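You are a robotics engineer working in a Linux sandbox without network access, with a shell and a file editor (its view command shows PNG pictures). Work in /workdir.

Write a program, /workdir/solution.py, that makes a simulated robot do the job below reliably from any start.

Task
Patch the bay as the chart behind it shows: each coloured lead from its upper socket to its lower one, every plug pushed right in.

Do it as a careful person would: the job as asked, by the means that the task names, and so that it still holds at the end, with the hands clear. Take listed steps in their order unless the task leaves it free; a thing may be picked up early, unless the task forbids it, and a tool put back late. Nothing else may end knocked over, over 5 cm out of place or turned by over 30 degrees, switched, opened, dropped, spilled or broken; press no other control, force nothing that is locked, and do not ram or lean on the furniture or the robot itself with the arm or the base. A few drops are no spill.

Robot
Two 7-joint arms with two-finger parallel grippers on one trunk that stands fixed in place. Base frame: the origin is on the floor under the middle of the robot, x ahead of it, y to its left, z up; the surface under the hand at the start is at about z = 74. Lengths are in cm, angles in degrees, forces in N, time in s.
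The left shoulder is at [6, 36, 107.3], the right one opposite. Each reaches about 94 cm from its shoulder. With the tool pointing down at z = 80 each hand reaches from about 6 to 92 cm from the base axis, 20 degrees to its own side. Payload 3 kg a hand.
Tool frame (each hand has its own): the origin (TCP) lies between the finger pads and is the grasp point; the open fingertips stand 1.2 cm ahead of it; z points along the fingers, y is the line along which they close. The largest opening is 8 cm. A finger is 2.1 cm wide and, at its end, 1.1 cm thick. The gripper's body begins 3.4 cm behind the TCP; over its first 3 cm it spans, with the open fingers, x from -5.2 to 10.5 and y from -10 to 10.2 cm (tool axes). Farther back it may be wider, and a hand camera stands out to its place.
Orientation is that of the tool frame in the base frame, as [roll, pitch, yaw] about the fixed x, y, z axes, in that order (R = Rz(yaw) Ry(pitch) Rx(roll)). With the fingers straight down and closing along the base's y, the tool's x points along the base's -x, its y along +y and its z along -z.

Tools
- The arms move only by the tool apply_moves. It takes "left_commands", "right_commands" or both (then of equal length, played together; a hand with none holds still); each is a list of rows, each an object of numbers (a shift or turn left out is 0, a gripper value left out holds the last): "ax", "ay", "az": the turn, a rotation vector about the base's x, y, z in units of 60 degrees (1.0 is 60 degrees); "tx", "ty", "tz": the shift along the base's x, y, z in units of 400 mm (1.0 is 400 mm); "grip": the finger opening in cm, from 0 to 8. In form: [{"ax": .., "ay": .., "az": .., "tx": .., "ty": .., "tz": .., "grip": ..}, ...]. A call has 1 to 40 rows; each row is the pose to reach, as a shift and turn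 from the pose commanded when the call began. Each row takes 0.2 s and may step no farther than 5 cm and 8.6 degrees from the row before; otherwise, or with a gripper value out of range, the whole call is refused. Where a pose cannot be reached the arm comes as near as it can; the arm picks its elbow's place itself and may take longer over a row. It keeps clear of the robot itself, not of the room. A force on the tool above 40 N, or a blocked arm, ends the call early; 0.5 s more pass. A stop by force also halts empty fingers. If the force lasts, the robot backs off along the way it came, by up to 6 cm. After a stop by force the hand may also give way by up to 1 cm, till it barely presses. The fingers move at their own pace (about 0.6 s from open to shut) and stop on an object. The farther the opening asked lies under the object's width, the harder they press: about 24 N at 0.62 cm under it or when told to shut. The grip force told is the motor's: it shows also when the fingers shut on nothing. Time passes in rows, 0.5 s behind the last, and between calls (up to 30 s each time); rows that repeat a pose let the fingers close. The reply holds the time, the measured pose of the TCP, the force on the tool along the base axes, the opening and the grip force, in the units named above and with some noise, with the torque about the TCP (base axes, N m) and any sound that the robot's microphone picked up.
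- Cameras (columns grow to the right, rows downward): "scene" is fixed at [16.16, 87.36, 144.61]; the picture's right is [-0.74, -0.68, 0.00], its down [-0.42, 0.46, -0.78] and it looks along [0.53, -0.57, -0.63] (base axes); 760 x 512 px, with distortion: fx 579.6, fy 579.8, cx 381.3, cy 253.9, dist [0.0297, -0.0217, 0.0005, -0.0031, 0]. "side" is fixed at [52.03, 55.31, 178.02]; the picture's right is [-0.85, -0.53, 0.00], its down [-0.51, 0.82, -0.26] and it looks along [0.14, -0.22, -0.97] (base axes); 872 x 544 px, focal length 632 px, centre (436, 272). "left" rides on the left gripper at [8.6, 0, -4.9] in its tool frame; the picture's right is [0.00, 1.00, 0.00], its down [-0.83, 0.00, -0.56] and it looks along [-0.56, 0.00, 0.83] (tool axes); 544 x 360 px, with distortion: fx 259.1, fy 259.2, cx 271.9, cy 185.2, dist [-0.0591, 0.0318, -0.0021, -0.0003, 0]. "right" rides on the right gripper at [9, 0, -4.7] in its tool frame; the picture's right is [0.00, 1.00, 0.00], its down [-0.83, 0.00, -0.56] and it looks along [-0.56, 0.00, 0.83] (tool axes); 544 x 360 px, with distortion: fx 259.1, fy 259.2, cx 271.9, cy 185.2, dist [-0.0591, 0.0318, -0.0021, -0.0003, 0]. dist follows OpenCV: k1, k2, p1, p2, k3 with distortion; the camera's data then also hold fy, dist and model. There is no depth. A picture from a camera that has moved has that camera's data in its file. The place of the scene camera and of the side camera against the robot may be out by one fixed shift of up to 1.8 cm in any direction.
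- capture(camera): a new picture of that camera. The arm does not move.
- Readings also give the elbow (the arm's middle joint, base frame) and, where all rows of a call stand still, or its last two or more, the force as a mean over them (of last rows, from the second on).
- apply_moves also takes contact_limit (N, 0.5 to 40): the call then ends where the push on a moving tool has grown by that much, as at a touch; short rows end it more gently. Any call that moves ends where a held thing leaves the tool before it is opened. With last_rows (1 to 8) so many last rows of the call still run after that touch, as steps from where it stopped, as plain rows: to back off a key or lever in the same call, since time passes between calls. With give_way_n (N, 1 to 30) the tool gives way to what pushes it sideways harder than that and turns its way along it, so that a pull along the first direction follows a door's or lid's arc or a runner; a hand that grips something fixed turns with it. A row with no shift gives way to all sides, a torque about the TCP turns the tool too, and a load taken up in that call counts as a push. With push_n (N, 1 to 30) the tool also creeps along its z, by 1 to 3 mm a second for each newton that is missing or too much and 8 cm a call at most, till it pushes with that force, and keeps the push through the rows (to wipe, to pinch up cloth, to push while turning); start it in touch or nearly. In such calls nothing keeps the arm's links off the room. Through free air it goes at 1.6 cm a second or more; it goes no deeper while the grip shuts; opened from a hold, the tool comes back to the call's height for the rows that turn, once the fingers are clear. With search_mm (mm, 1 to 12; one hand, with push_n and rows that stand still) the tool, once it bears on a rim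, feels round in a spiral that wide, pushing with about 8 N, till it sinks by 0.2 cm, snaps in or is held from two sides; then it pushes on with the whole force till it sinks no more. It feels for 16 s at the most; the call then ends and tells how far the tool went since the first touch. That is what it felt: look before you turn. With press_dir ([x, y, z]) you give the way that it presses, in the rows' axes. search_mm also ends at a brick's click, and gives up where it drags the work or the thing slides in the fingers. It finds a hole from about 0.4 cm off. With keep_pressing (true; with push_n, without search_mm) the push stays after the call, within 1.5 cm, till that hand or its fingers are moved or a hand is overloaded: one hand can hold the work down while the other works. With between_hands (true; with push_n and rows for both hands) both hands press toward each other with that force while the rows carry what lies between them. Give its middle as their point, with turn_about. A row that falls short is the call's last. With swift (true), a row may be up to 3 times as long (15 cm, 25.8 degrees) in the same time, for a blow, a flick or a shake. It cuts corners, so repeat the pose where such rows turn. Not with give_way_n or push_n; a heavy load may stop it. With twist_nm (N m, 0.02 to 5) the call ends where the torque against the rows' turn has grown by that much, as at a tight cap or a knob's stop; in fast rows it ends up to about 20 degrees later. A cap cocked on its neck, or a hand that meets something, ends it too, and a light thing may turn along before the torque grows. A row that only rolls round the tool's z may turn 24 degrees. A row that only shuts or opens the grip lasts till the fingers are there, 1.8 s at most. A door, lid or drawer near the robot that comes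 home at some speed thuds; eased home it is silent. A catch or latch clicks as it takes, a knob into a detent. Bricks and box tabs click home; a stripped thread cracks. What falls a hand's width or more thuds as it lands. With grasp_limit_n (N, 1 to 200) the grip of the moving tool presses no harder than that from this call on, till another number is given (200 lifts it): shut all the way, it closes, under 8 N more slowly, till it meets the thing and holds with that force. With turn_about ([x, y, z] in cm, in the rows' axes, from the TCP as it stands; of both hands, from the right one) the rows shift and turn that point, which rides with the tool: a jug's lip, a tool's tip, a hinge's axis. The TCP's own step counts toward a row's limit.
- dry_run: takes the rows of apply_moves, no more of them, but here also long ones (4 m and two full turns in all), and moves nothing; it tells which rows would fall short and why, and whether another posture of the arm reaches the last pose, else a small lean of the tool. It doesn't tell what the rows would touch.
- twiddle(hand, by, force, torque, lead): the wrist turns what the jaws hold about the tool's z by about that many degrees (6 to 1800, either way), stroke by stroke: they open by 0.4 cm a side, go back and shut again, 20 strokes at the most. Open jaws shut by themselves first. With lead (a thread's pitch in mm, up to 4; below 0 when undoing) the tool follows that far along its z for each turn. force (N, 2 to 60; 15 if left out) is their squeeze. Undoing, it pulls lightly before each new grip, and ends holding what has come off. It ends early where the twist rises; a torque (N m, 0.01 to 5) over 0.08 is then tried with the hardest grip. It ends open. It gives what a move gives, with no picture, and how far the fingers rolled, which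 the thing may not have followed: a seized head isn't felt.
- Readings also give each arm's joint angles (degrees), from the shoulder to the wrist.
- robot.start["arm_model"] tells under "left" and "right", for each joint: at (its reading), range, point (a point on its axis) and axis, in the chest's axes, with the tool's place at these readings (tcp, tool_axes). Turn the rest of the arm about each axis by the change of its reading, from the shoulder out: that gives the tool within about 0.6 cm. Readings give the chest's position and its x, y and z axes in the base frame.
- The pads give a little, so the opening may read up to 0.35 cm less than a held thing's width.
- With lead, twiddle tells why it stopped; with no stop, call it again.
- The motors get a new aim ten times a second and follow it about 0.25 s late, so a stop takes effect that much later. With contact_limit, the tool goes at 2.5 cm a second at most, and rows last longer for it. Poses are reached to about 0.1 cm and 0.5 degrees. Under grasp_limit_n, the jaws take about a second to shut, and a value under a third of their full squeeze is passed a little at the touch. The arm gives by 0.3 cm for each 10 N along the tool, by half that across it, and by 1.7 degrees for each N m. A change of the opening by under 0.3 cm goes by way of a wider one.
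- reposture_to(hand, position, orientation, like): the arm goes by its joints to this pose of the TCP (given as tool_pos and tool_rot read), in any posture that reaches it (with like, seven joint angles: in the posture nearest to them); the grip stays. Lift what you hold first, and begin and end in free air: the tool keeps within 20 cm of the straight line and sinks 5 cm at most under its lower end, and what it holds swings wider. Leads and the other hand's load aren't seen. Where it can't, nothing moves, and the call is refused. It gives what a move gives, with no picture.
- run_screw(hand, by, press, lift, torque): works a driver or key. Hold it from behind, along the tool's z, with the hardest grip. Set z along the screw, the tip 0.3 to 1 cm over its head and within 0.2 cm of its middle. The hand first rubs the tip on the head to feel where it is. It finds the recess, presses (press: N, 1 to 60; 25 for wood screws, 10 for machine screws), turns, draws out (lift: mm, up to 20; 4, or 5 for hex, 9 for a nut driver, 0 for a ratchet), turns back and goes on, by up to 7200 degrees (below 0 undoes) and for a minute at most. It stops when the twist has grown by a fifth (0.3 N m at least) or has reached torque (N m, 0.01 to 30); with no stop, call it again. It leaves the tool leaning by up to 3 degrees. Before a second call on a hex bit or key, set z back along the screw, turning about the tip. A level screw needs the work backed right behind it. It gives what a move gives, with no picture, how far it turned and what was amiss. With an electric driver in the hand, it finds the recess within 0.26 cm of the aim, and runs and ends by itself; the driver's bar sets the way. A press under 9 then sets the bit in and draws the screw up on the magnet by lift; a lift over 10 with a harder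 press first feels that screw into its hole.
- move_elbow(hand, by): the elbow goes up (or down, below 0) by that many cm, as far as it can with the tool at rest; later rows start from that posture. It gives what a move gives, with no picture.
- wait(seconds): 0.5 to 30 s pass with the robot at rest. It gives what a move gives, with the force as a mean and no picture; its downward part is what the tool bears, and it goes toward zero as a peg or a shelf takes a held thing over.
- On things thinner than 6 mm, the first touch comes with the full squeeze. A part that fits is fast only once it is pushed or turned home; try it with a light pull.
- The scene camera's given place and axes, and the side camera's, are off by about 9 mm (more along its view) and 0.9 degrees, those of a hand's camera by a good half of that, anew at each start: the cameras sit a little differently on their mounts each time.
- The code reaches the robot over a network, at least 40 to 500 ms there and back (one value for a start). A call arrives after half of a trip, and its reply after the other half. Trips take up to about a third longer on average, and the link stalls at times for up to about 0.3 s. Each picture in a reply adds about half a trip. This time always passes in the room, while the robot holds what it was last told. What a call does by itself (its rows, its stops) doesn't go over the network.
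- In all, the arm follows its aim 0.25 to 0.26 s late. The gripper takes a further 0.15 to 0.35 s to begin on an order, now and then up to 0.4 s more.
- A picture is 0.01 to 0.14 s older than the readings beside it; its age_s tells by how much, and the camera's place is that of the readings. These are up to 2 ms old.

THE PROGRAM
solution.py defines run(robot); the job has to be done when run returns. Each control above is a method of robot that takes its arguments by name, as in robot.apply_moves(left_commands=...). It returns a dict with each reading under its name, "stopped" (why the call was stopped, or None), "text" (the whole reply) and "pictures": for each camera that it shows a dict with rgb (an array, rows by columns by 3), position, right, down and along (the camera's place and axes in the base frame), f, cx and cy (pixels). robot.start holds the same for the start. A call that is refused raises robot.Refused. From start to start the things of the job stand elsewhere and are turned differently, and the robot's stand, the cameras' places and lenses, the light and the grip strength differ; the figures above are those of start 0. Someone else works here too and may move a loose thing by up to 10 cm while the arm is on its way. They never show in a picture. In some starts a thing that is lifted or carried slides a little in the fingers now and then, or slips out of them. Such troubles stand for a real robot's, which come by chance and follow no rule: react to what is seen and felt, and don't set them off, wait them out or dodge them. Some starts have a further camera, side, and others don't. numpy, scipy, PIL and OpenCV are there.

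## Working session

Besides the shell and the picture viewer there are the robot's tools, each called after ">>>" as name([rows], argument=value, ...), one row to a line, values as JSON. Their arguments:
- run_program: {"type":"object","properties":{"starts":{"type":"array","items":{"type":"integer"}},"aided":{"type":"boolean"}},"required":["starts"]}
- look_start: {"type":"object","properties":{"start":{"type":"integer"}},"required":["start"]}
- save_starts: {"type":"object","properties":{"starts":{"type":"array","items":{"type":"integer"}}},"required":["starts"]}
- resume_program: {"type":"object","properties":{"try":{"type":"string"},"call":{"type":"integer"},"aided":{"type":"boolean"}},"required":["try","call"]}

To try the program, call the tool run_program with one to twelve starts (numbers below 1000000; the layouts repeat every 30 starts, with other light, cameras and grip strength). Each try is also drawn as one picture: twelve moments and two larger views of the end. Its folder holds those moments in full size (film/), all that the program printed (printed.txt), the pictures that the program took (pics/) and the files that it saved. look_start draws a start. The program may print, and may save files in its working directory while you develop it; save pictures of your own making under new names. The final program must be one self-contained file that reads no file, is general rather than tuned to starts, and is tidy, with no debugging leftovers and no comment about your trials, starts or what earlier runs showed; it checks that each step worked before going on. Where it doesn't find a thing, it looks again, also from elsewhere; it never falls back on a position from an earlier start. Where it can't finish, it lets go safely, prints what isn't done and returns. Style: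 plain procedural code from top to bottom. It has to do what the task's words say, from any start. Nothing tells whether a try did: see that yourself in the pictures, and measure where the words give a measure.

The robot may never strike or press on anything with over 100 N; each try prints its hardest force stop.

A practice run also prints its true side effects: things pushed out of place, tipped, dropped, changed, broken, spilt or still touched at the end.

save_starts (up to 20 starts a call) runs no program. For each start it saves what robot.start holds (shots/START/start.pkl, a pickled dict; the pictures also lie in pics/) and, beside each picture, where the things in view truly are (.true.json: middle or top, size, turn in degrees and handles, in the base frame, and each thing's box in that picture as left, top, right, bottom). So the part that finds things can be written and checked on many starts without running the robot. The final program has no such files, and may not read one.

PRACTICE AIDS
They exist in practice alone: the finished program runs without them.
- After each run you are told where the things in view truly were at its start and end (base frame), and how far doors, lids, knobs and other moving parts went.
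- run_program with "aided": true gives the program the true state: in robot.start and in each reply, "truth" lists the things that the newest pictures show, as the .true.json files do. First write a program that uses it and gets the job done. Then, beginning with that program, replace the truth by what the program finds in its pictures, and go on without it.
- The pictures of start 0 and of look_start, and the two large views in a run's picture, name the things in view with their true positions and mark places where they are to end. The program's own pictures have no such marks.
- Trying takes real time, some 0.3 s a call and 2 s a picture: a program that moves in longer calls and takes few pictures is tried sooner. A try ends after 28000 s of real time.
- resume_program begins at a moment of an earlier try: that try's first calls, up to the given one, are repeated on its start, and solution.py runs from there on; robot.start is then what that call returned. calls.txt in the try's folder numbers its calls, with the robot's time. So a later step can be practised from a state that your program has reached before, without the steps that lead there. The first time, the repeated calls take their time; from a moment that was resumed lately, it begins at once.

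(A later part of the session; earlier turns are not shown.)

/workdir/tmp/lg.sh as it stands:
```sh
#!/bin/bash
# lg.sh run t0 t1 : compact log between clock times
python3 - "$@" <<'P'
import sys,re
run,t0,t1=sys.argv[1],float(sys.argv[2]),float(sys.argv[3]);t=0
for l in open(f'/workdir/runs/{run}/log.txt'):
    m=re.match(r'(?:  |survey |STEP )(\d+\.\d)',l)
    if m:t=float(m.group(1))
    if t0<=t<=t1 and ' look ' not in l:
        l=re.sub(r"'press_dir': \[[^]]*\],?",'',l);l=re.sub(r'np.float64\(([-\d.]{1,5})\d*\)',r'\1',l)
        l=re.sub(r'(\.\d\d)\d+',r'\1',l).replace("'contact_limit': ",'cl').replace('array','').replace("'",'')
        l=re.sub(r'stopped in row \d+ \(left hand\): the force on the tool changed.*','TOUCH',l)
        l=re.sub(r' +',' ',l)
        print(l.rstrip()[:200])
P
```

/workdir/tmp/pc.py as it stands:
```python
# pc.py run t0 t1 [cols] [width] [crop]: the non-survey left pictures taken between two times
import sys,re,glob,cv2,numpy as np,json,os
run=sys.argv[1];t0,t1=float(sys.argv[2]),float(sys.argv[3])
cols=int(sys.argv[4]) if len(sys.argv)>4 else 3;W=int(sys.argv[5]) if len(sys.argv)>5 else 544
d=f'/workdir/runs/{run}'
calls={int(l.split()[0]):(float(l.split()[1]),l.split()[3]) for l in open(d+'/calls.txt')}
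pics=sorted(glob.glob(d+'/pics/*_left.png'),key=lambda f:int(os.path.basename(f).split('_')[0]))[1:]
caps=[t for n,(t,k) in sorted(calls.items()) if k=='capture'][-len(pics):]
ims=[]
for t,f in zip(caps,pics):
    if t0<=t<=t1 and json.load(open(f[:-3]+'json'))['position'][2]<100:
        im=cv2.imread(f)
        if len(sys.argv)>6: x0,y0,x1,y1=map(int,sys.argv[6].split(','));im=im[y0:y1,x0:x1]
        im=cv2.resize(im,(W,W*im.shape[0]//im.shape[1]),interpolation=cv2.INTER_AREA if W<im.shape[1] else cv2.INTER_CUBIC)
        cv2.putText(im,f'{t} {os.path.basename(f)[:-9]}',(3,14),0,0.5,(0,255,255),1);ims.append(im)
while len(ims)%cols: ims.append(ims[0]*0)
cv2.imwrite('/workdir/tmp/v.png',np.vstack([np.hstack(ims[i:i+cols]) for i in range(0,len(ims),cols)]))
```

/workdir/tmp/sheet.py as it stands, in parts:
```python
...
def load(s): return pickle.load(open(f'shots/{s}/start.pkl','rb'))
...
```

View /workdir/tmp/v.png

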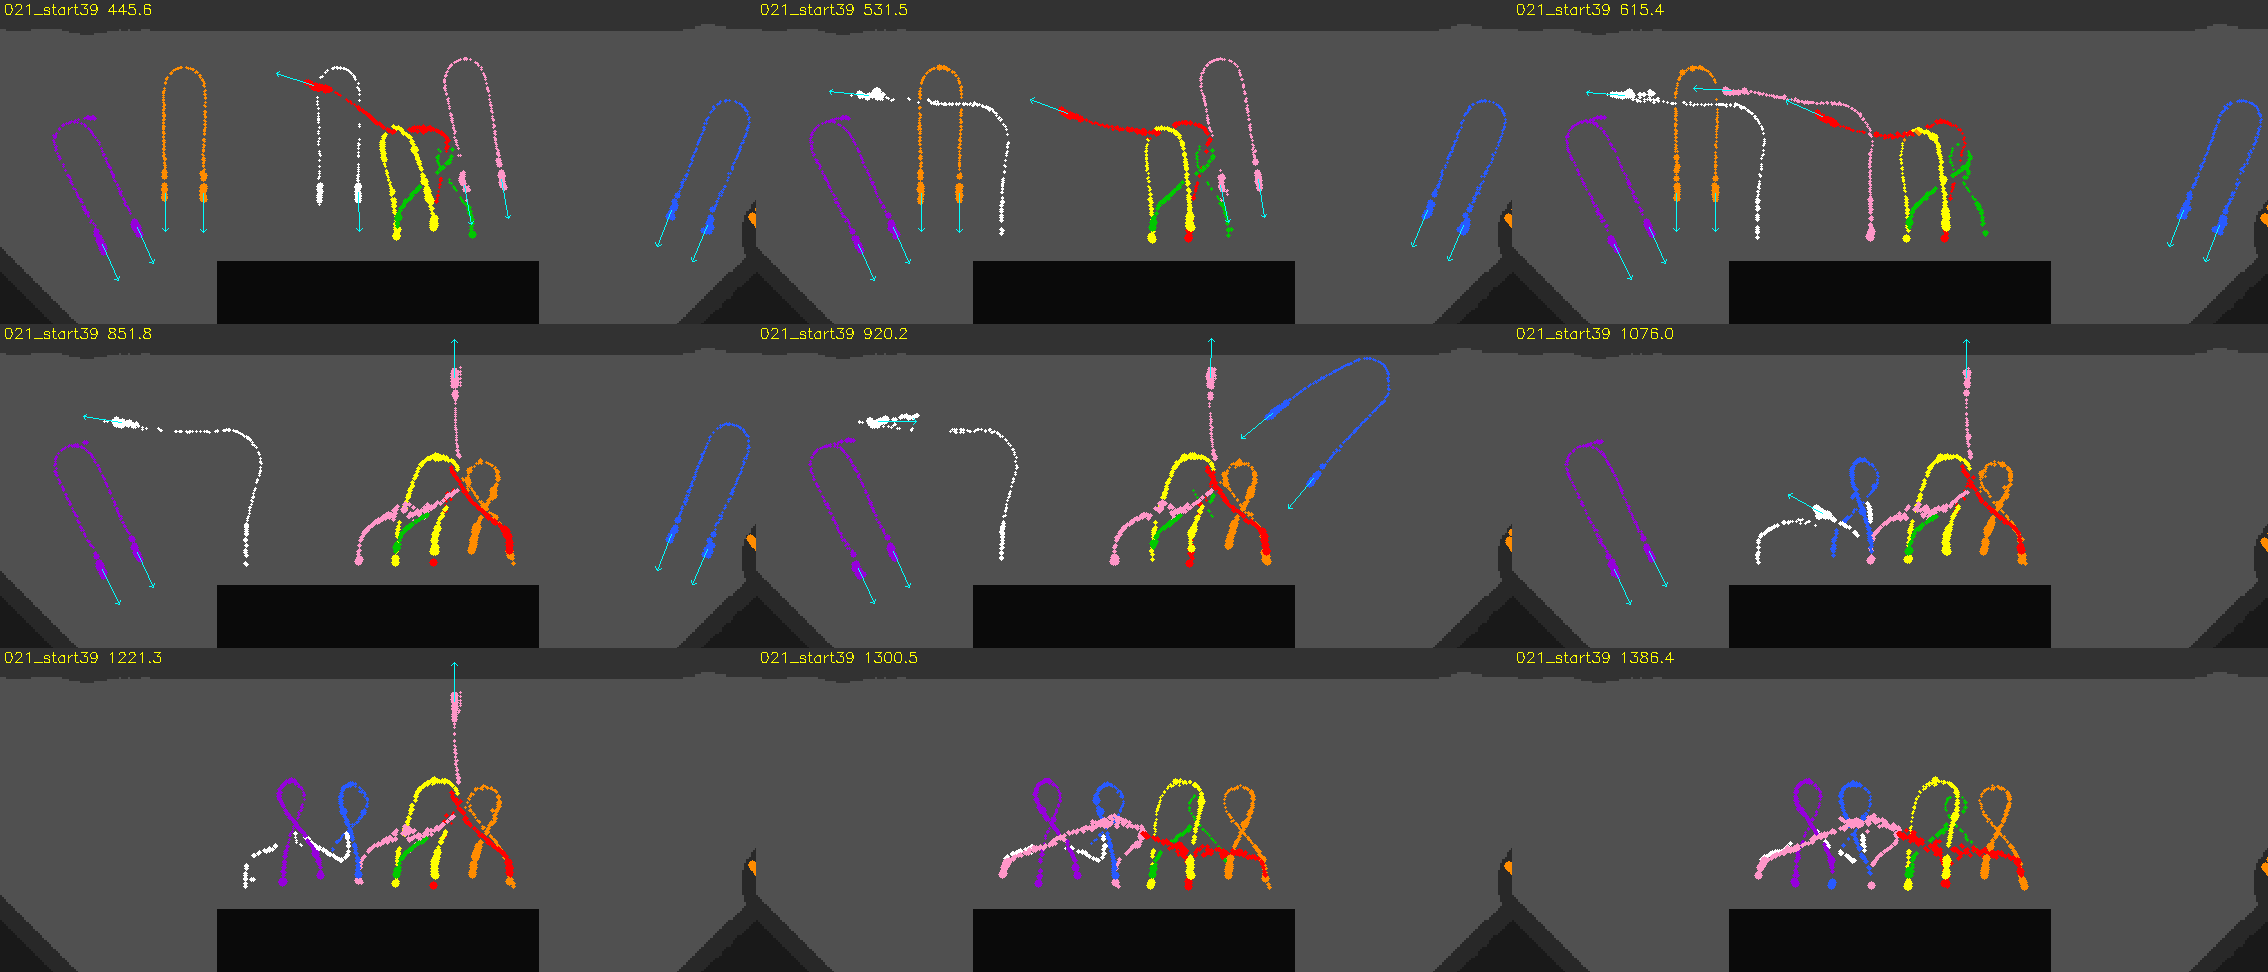

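```bash
cd /workdir; bash tmp/lg.sh 021_start39 1007 1046 | grep -v "plug [0-9]" | cut -c1-210; python3 tmp/pc.py 021_start39 1008 1080 3 544
```

```text
 bay [0. 0. 0. 0.] 0.94
survey 1007.8 unseen [] emptied set() [92, 219, 104, 47, 178, 178, 138, 163]
 out 1 [-1.3 10.5 2.8 0. 0. ] 0.47 0.47
STEP 1007.8 socket 12 lead 4 half []
 option {cost: 0.3, pose: ([-18.12, -21.7 , 1.55, -87.45, 7.77]), opening: 3, style: (8, 0, -0.5, 0.55), plug: ([-18.15, -21.19, 0.77, -87.45, -0.23])}
 1021.8 move hover [-18.15 -21.33 22.04 -87.47 7.8 ] [0.3, -0.1, -0.7] 3.03 0.0
 1024.4 move hover [-18.07 -21.87 5.48 -87.41 7.6 ] [-0.3, 0.3, 1.1] 3.03 0.1
 close [-18.14 -21.18 0.65 -87.28 -0. ] [ 0.01 0.02 -0.12 0.18 0.23] 0.92
 1028.7 move feel [-18.02 -21.7 1.46 -87.34 8.2 ] [0.4, 0.1, -0.2] 3.03 0.0 {cl5}
 1029.9 set_grip shut_on [-18.03 -21.7 1.48 -87.32 8.2 ] [-0.5, -0.2, 0.5] 1.28 37.8
 1041.3 move feel [-7.61 -2.07 11.17 -0.15 8.1 ] [-0.6, -1.1, -0.6] 1.27 38.3 {cl5}
 1044.1 move feel [-5.04 -1.93 7.87 0.28 8.2 ] [0.0, -0.2, -0.3] 1.27 38.1 {cl6}
 1045.7 move feel [-4.13 -2.27 7.86 0.28 8.2 ] [-0.5, -0.5, -0.1] 1.27 38.2 {cl5}
```

View /workdir/tmp/v.png

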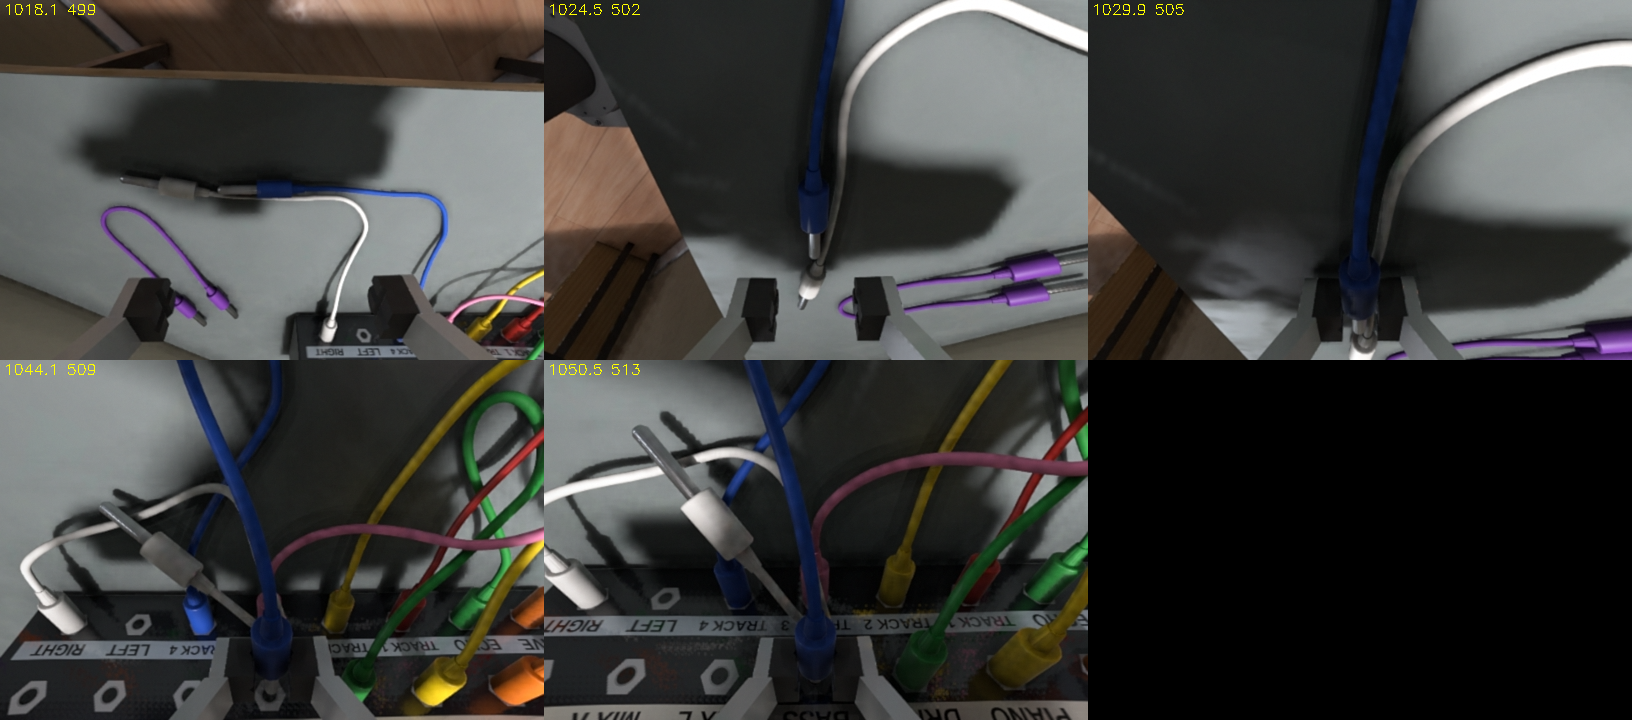

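```bash
cd /workdir; python3 tmp/tm.py 3 021_start43:290:295 021_start43:530:535 021_start43:680:685 021_start43:800:970 021_start44:305:310 021_start44:615:625 021_start44:810:980; python3 - <<'P'
import pickle,glob,numpy as np
for f in sorted(glob.glob('/workdir/runs/021_*/')):
    j=pickle.load(open(sorted(glob.glob(f+'job*.pkl'))[0],'rb'));print(f[-8:],j['bay'].round(2),end=' | ')
P
```

```text
start36/ [83.01 35.29 74.04  0.24] | start38/ [83.08 35.3  74.01  0.12] | start39/ [ 8.309e+01  3.528e+01  7.400e+01 -6.000e-02] | start40/ [83.07 35.39 74.03 -0.23] | start41/ [8.298e+01 3.543e+01 7.399e+01 1.000e-02] | start42/ [ 8.309e+01  3.538e+01  7.403e+01 -8.000e-02] | start43/ [83.07 35.3  74.02  0.17] | start44/ [83.06 35.32 74.   -0.14] | start45/ [83.14 35.37 74.04 -0.13] | start46/ [83.   35.43 74.02  0.19] | start50/ [83.1  35.4  74.04 -0.09] | start51/ [ 8.303e+01  3.534e+01  7.399e+01 -7.000e-02] | 
```

View /workdir/tmp/v.png

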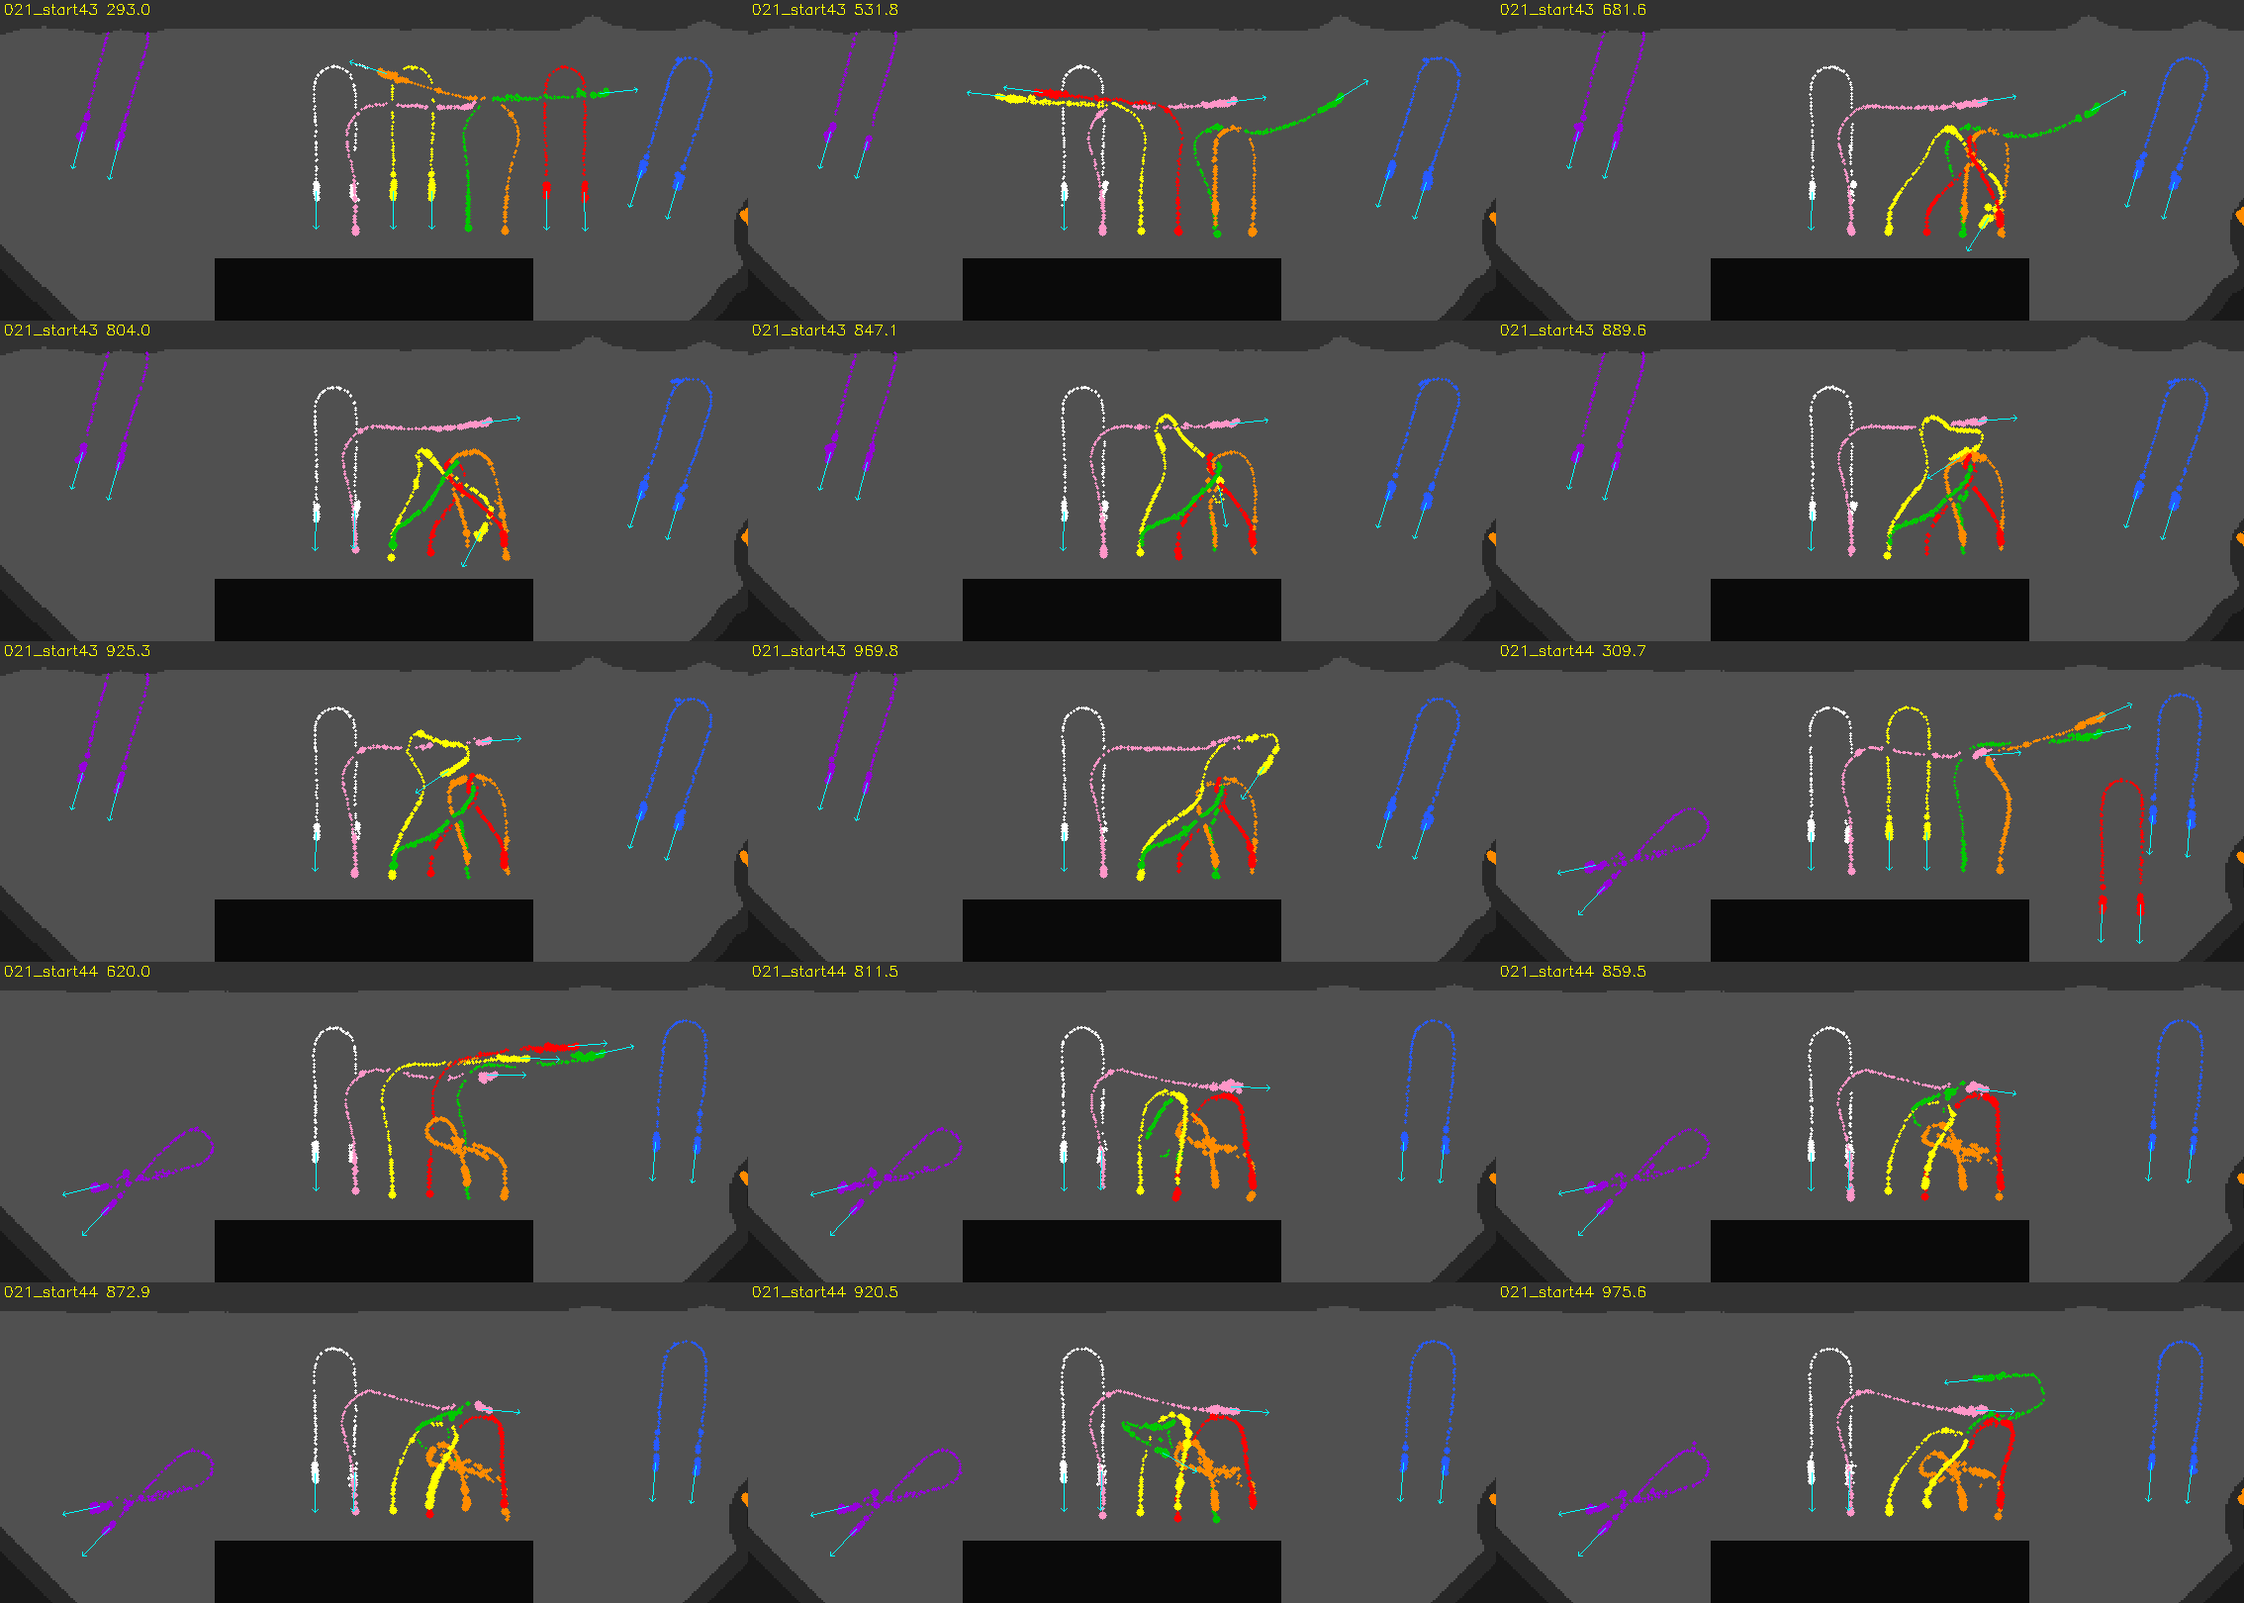

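```bash
cd /workdir; for a in "021_start43 548 590" "021_start51 864 876" "021_start51 564 570" "021_start51 600 610" "021_start38 666 680" "021_start38 874 884" "021_start44 708 718"; do echo "== $a"; bash tmp/lg.sh $a | grep -v -E "plug [0-9]|bay \[|survey|withdraw|out [0-9]" | cut -c1-200; done; bash tmp/lg.sh 021_start41 872 900 | grep -E "plug 4|shift|STEP" | cut -c1-200; python3 tmp/tm.py 3 021_start51:318:322 021_start51:545:630 021_start38:645:650 021_start38:855:860 021_start41:878:882 021_start45:660:663 021_start50:682:685
```

```text
== 021_start43 548 590
 549.0 move feel [-18.21 -6.6 2.83 -99.67 0.1 ] [0.5, -0.6, 0.3] 1.82 0.0 {cl3}
 550.3 move feel [-18.12 -6.71 2.5 -99.67 0.4 ] [1.1, -0.5, -0.6] 1.82 0.1 {cl2}
 551.3 set_grip shut_on [-18.12 -6.72 2.55 -99.67 0. ] [-0.1, 1.1, 0.6] 0.0 28.9
 552.5 set_grip shut_on [-18.13 -6.72 2.54 -99.67 0. ] [0.9, 0.7, 0.2] 1.21 0.1
RESULT False
STEP 566.2 socket 8 lead 0 half []
 shift namespace(cost=8.95, pose=([-18.46, -6.9 , 2.33, 103.17, 0. ]), opening=1.8, style=None, plug=([-17.62, -10.48, 1.93, -76.83, 0. ]), middle=([-18.46, -6.9 , 1.93]))
 option {cost: 11.58, pose: ([-18.4 , -7.98, 1.9 , -75.47, 7.48]), opening: 3, style: (8, 22, 1.0, 0.3), plug: ([-18.53, -8.96, 0.85, -97.47, -0.56])}
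 578.0 move hover [-18.59 -7.14 22.16 103.43 -0.1 ] [0.6, 0.3, 0.2] 1.82 0.1
 580.4 move hover [-18.4 -6.75 6.14 103.33 -0.2 ] [0.1, 0.7, 0.7] 1.82 0.1
 close cable 0.63 [0.39 0.09 0. ]
 584.3 move feel [-18.03 -6.81 2.78 102.83 -0.1 ] [-0.4, -0.1, -0.4] 1.82 0.0 {cl3}
 586.1 move feel [-18.13 -6.88 2.46 103.33 0.2 ] [-0.2, 0.3, 1.3] 1.82 0.0 {cl2} TOUCH
 587.2 set_grip shut_on [-18.13 -6.88 2.55 103.33 0.1 ] [-0.6, -0.7, 1.9] 0.0 30.1
 588.4 set_grip shut_on [-18.13 -6.88 2.5 103.33 0.1 ] [-0.1, 0.7, 1.4] 1.19 0.3
RESULT False
== 021_start51 864 876
 865.7 move feel [-5.02 28.92 16.05 22.95 26.8 ] [0.3, 0.6, -1.1] 2.98 0.1 {cl6}
 867.8 move hover [-5.3 29.08 5.91 22.54 26.6 ] [0.3, 0.2, 0.1] 2.98 0.0
 close [-4.31 29.48 0.71 22.1 0.31] [-0.01 0.01 -0.01 -0.78 -0.32] 0.96
 872.6 move feel [-5.47 28.99 1.58 22.42 26.2 ] [-0.5, 0.4, 0.1] 2.98 0.2 {cl5} stopped in row 16 (left hand): the force on the tool passed its limit at 40 N (the readings are from after the stop); th
 873.9 set_grip shut_on [-5.44 29.03 1.56 22.52 26.3 ] [0.3, 0.1, -0.1] 1.21 40.8
== 021_start51 564 570
 566.2 move feel [-20.12 -3.03 4.55 76.37 0.1 ] [-0.1, 0.2, 0.7] 1.8 0.1 {cl3}
 567.9 move feel [-20.36 -2.84 4.16 77.47 0.1 ] [0.6, -0.2, -0.8] 1.8 0.0 {cl2}
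 569.0 set_grip shut_on [-20.36 -2.85 4.16 77.47 0.1 ] [-0.1, -0.7, -0.6] 0.0 30.2
== 021_start51 600 610
 601.2 move hover [-20.27 -2.23 7.61 -99.03 0. ] [1.1, -0.3, 0.1] 1.84 0.1
 close cable 1.0 [ 0.3 -0.05 -0. ]
 605.8 move feel [-19.58 -2.27 3.56 -99.53 -0.1 ] [-0.3, 0.2, 0.1] 1.84 0.0 {cl3}
 607.1 move feel [-19.83 -2.31 3.49 -98.93 -0.1 ] [-0.9, 0.0, -0.3] 1.84 0.1 {cl2}
 608.4 set_grip shut_on [-19.83 -2.31 3.49 -99.03 -0.1 ] [0.1, 1.3, 0.2] 0.02 28.7
 609.9 set_grip shut_on [-19.83 -2.31 3.49 -99.03 -0.1 ] [1.0, -0.4, 0.3] 1.17 0.0
RESULT False
== 021_start38 666 680
 667.3 move hover [-19.93 10.97 5.71 111.26 8. ] [-0.7, -0.8, 0.9] 3.0 0.2
 close [-20.34 11.86 0.74 109.52 -0.25] [-0.02 0.04 0.05 -1.81 -0.38] 0.94
 672.3 move feel [-20.05 10.9 1.69 109.79 7.9 ] [-0.3, 0.6, -0.6] 3.0 0.0 {cl5}
 674.0 set_grip shut_on [-19.76 10.8 2.51 109.74 7.8 ] [0.7, -0.6, 15.3] 0.29 28.7
 676.6 set_grip shut_on [-19.75 10.8 2.57 109.74 7.8 ] [0.1, -0.1, 0.1] 1.52 0.0
RESULT False
 short of [-19.75 10.8 22. 109.74 7.8 ]
== 021_start38 874 884
 875.7 move feel [-16. 1.82 2.79 84.38 -0.2 ] [0.2, 0.4, -0.2] 1.85 0.1 {cl3}
 877.9 move feel [-16.03 1.79 2.17 83.88 0.1 ] [0.0, -0.3, -1.1] 1.85 0.1 {cl2}
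 879.5 set_grip shut_on [-16.01 1.81 2.24 83.98 0. ] [-0.8, 0.3, 0.7] 0.01 20.7
 881.1 set_grip shut_on [-16.02 1.81 2.23 83.98 0. ] [-0.5, -0.2, 0.3] 1.19 0.1
RESULT False
== 021_start44 708 718
 710.0 move hover [-17.31 16.15 5.95 100.94 1.3 ] [-0.5, -0.5, 0.2] 3.02 0.0
 close [-17.51 15.69 0.86 91.08 -1.94] [-0.11 0.04 -0.04 2.25 4.78] 0.93
 714.8 move feel [-17.53 16.42 1.94 102.7 6.3 ] [0.9, 0.3, -0.3] 3.02 0.1 {cl5} TOUCH
 716.2 set_grip shut_on [-17.4 16.32 2.61 102.66 6.2 ] [-0.2, -0.7, 12.3] 0.27 28.5
 plug 4 [-18.37 9.13 0.84 100.17 0.31] 0.8 0.88
STEP 879.6 socket 12 lead 4 half []
 shift namespace(cost=10.3, pose=([-19.04, 12.87, 1.51, 100.17, 0.31]), opening=1.4, style=(0, 0, -3.8, 0.55), plug=([-18.37, 9.13, 0.84, 100.17, 0.31]))
 plug 4 [-18.38 9.1 0.91 100.37 0.99] 0.8 0.88
STEP 892.9 socket 12 lead 4 half []
 shift namespace(cost=8.2, pose=([-19.06, 12.83, 1.63, 100.37, 0.99]), opening=1.4, style=(0, 0, -3.8, 0.55), plug=([-18.38, 9.1 , 0.91, 100.37, 0.99]))
```

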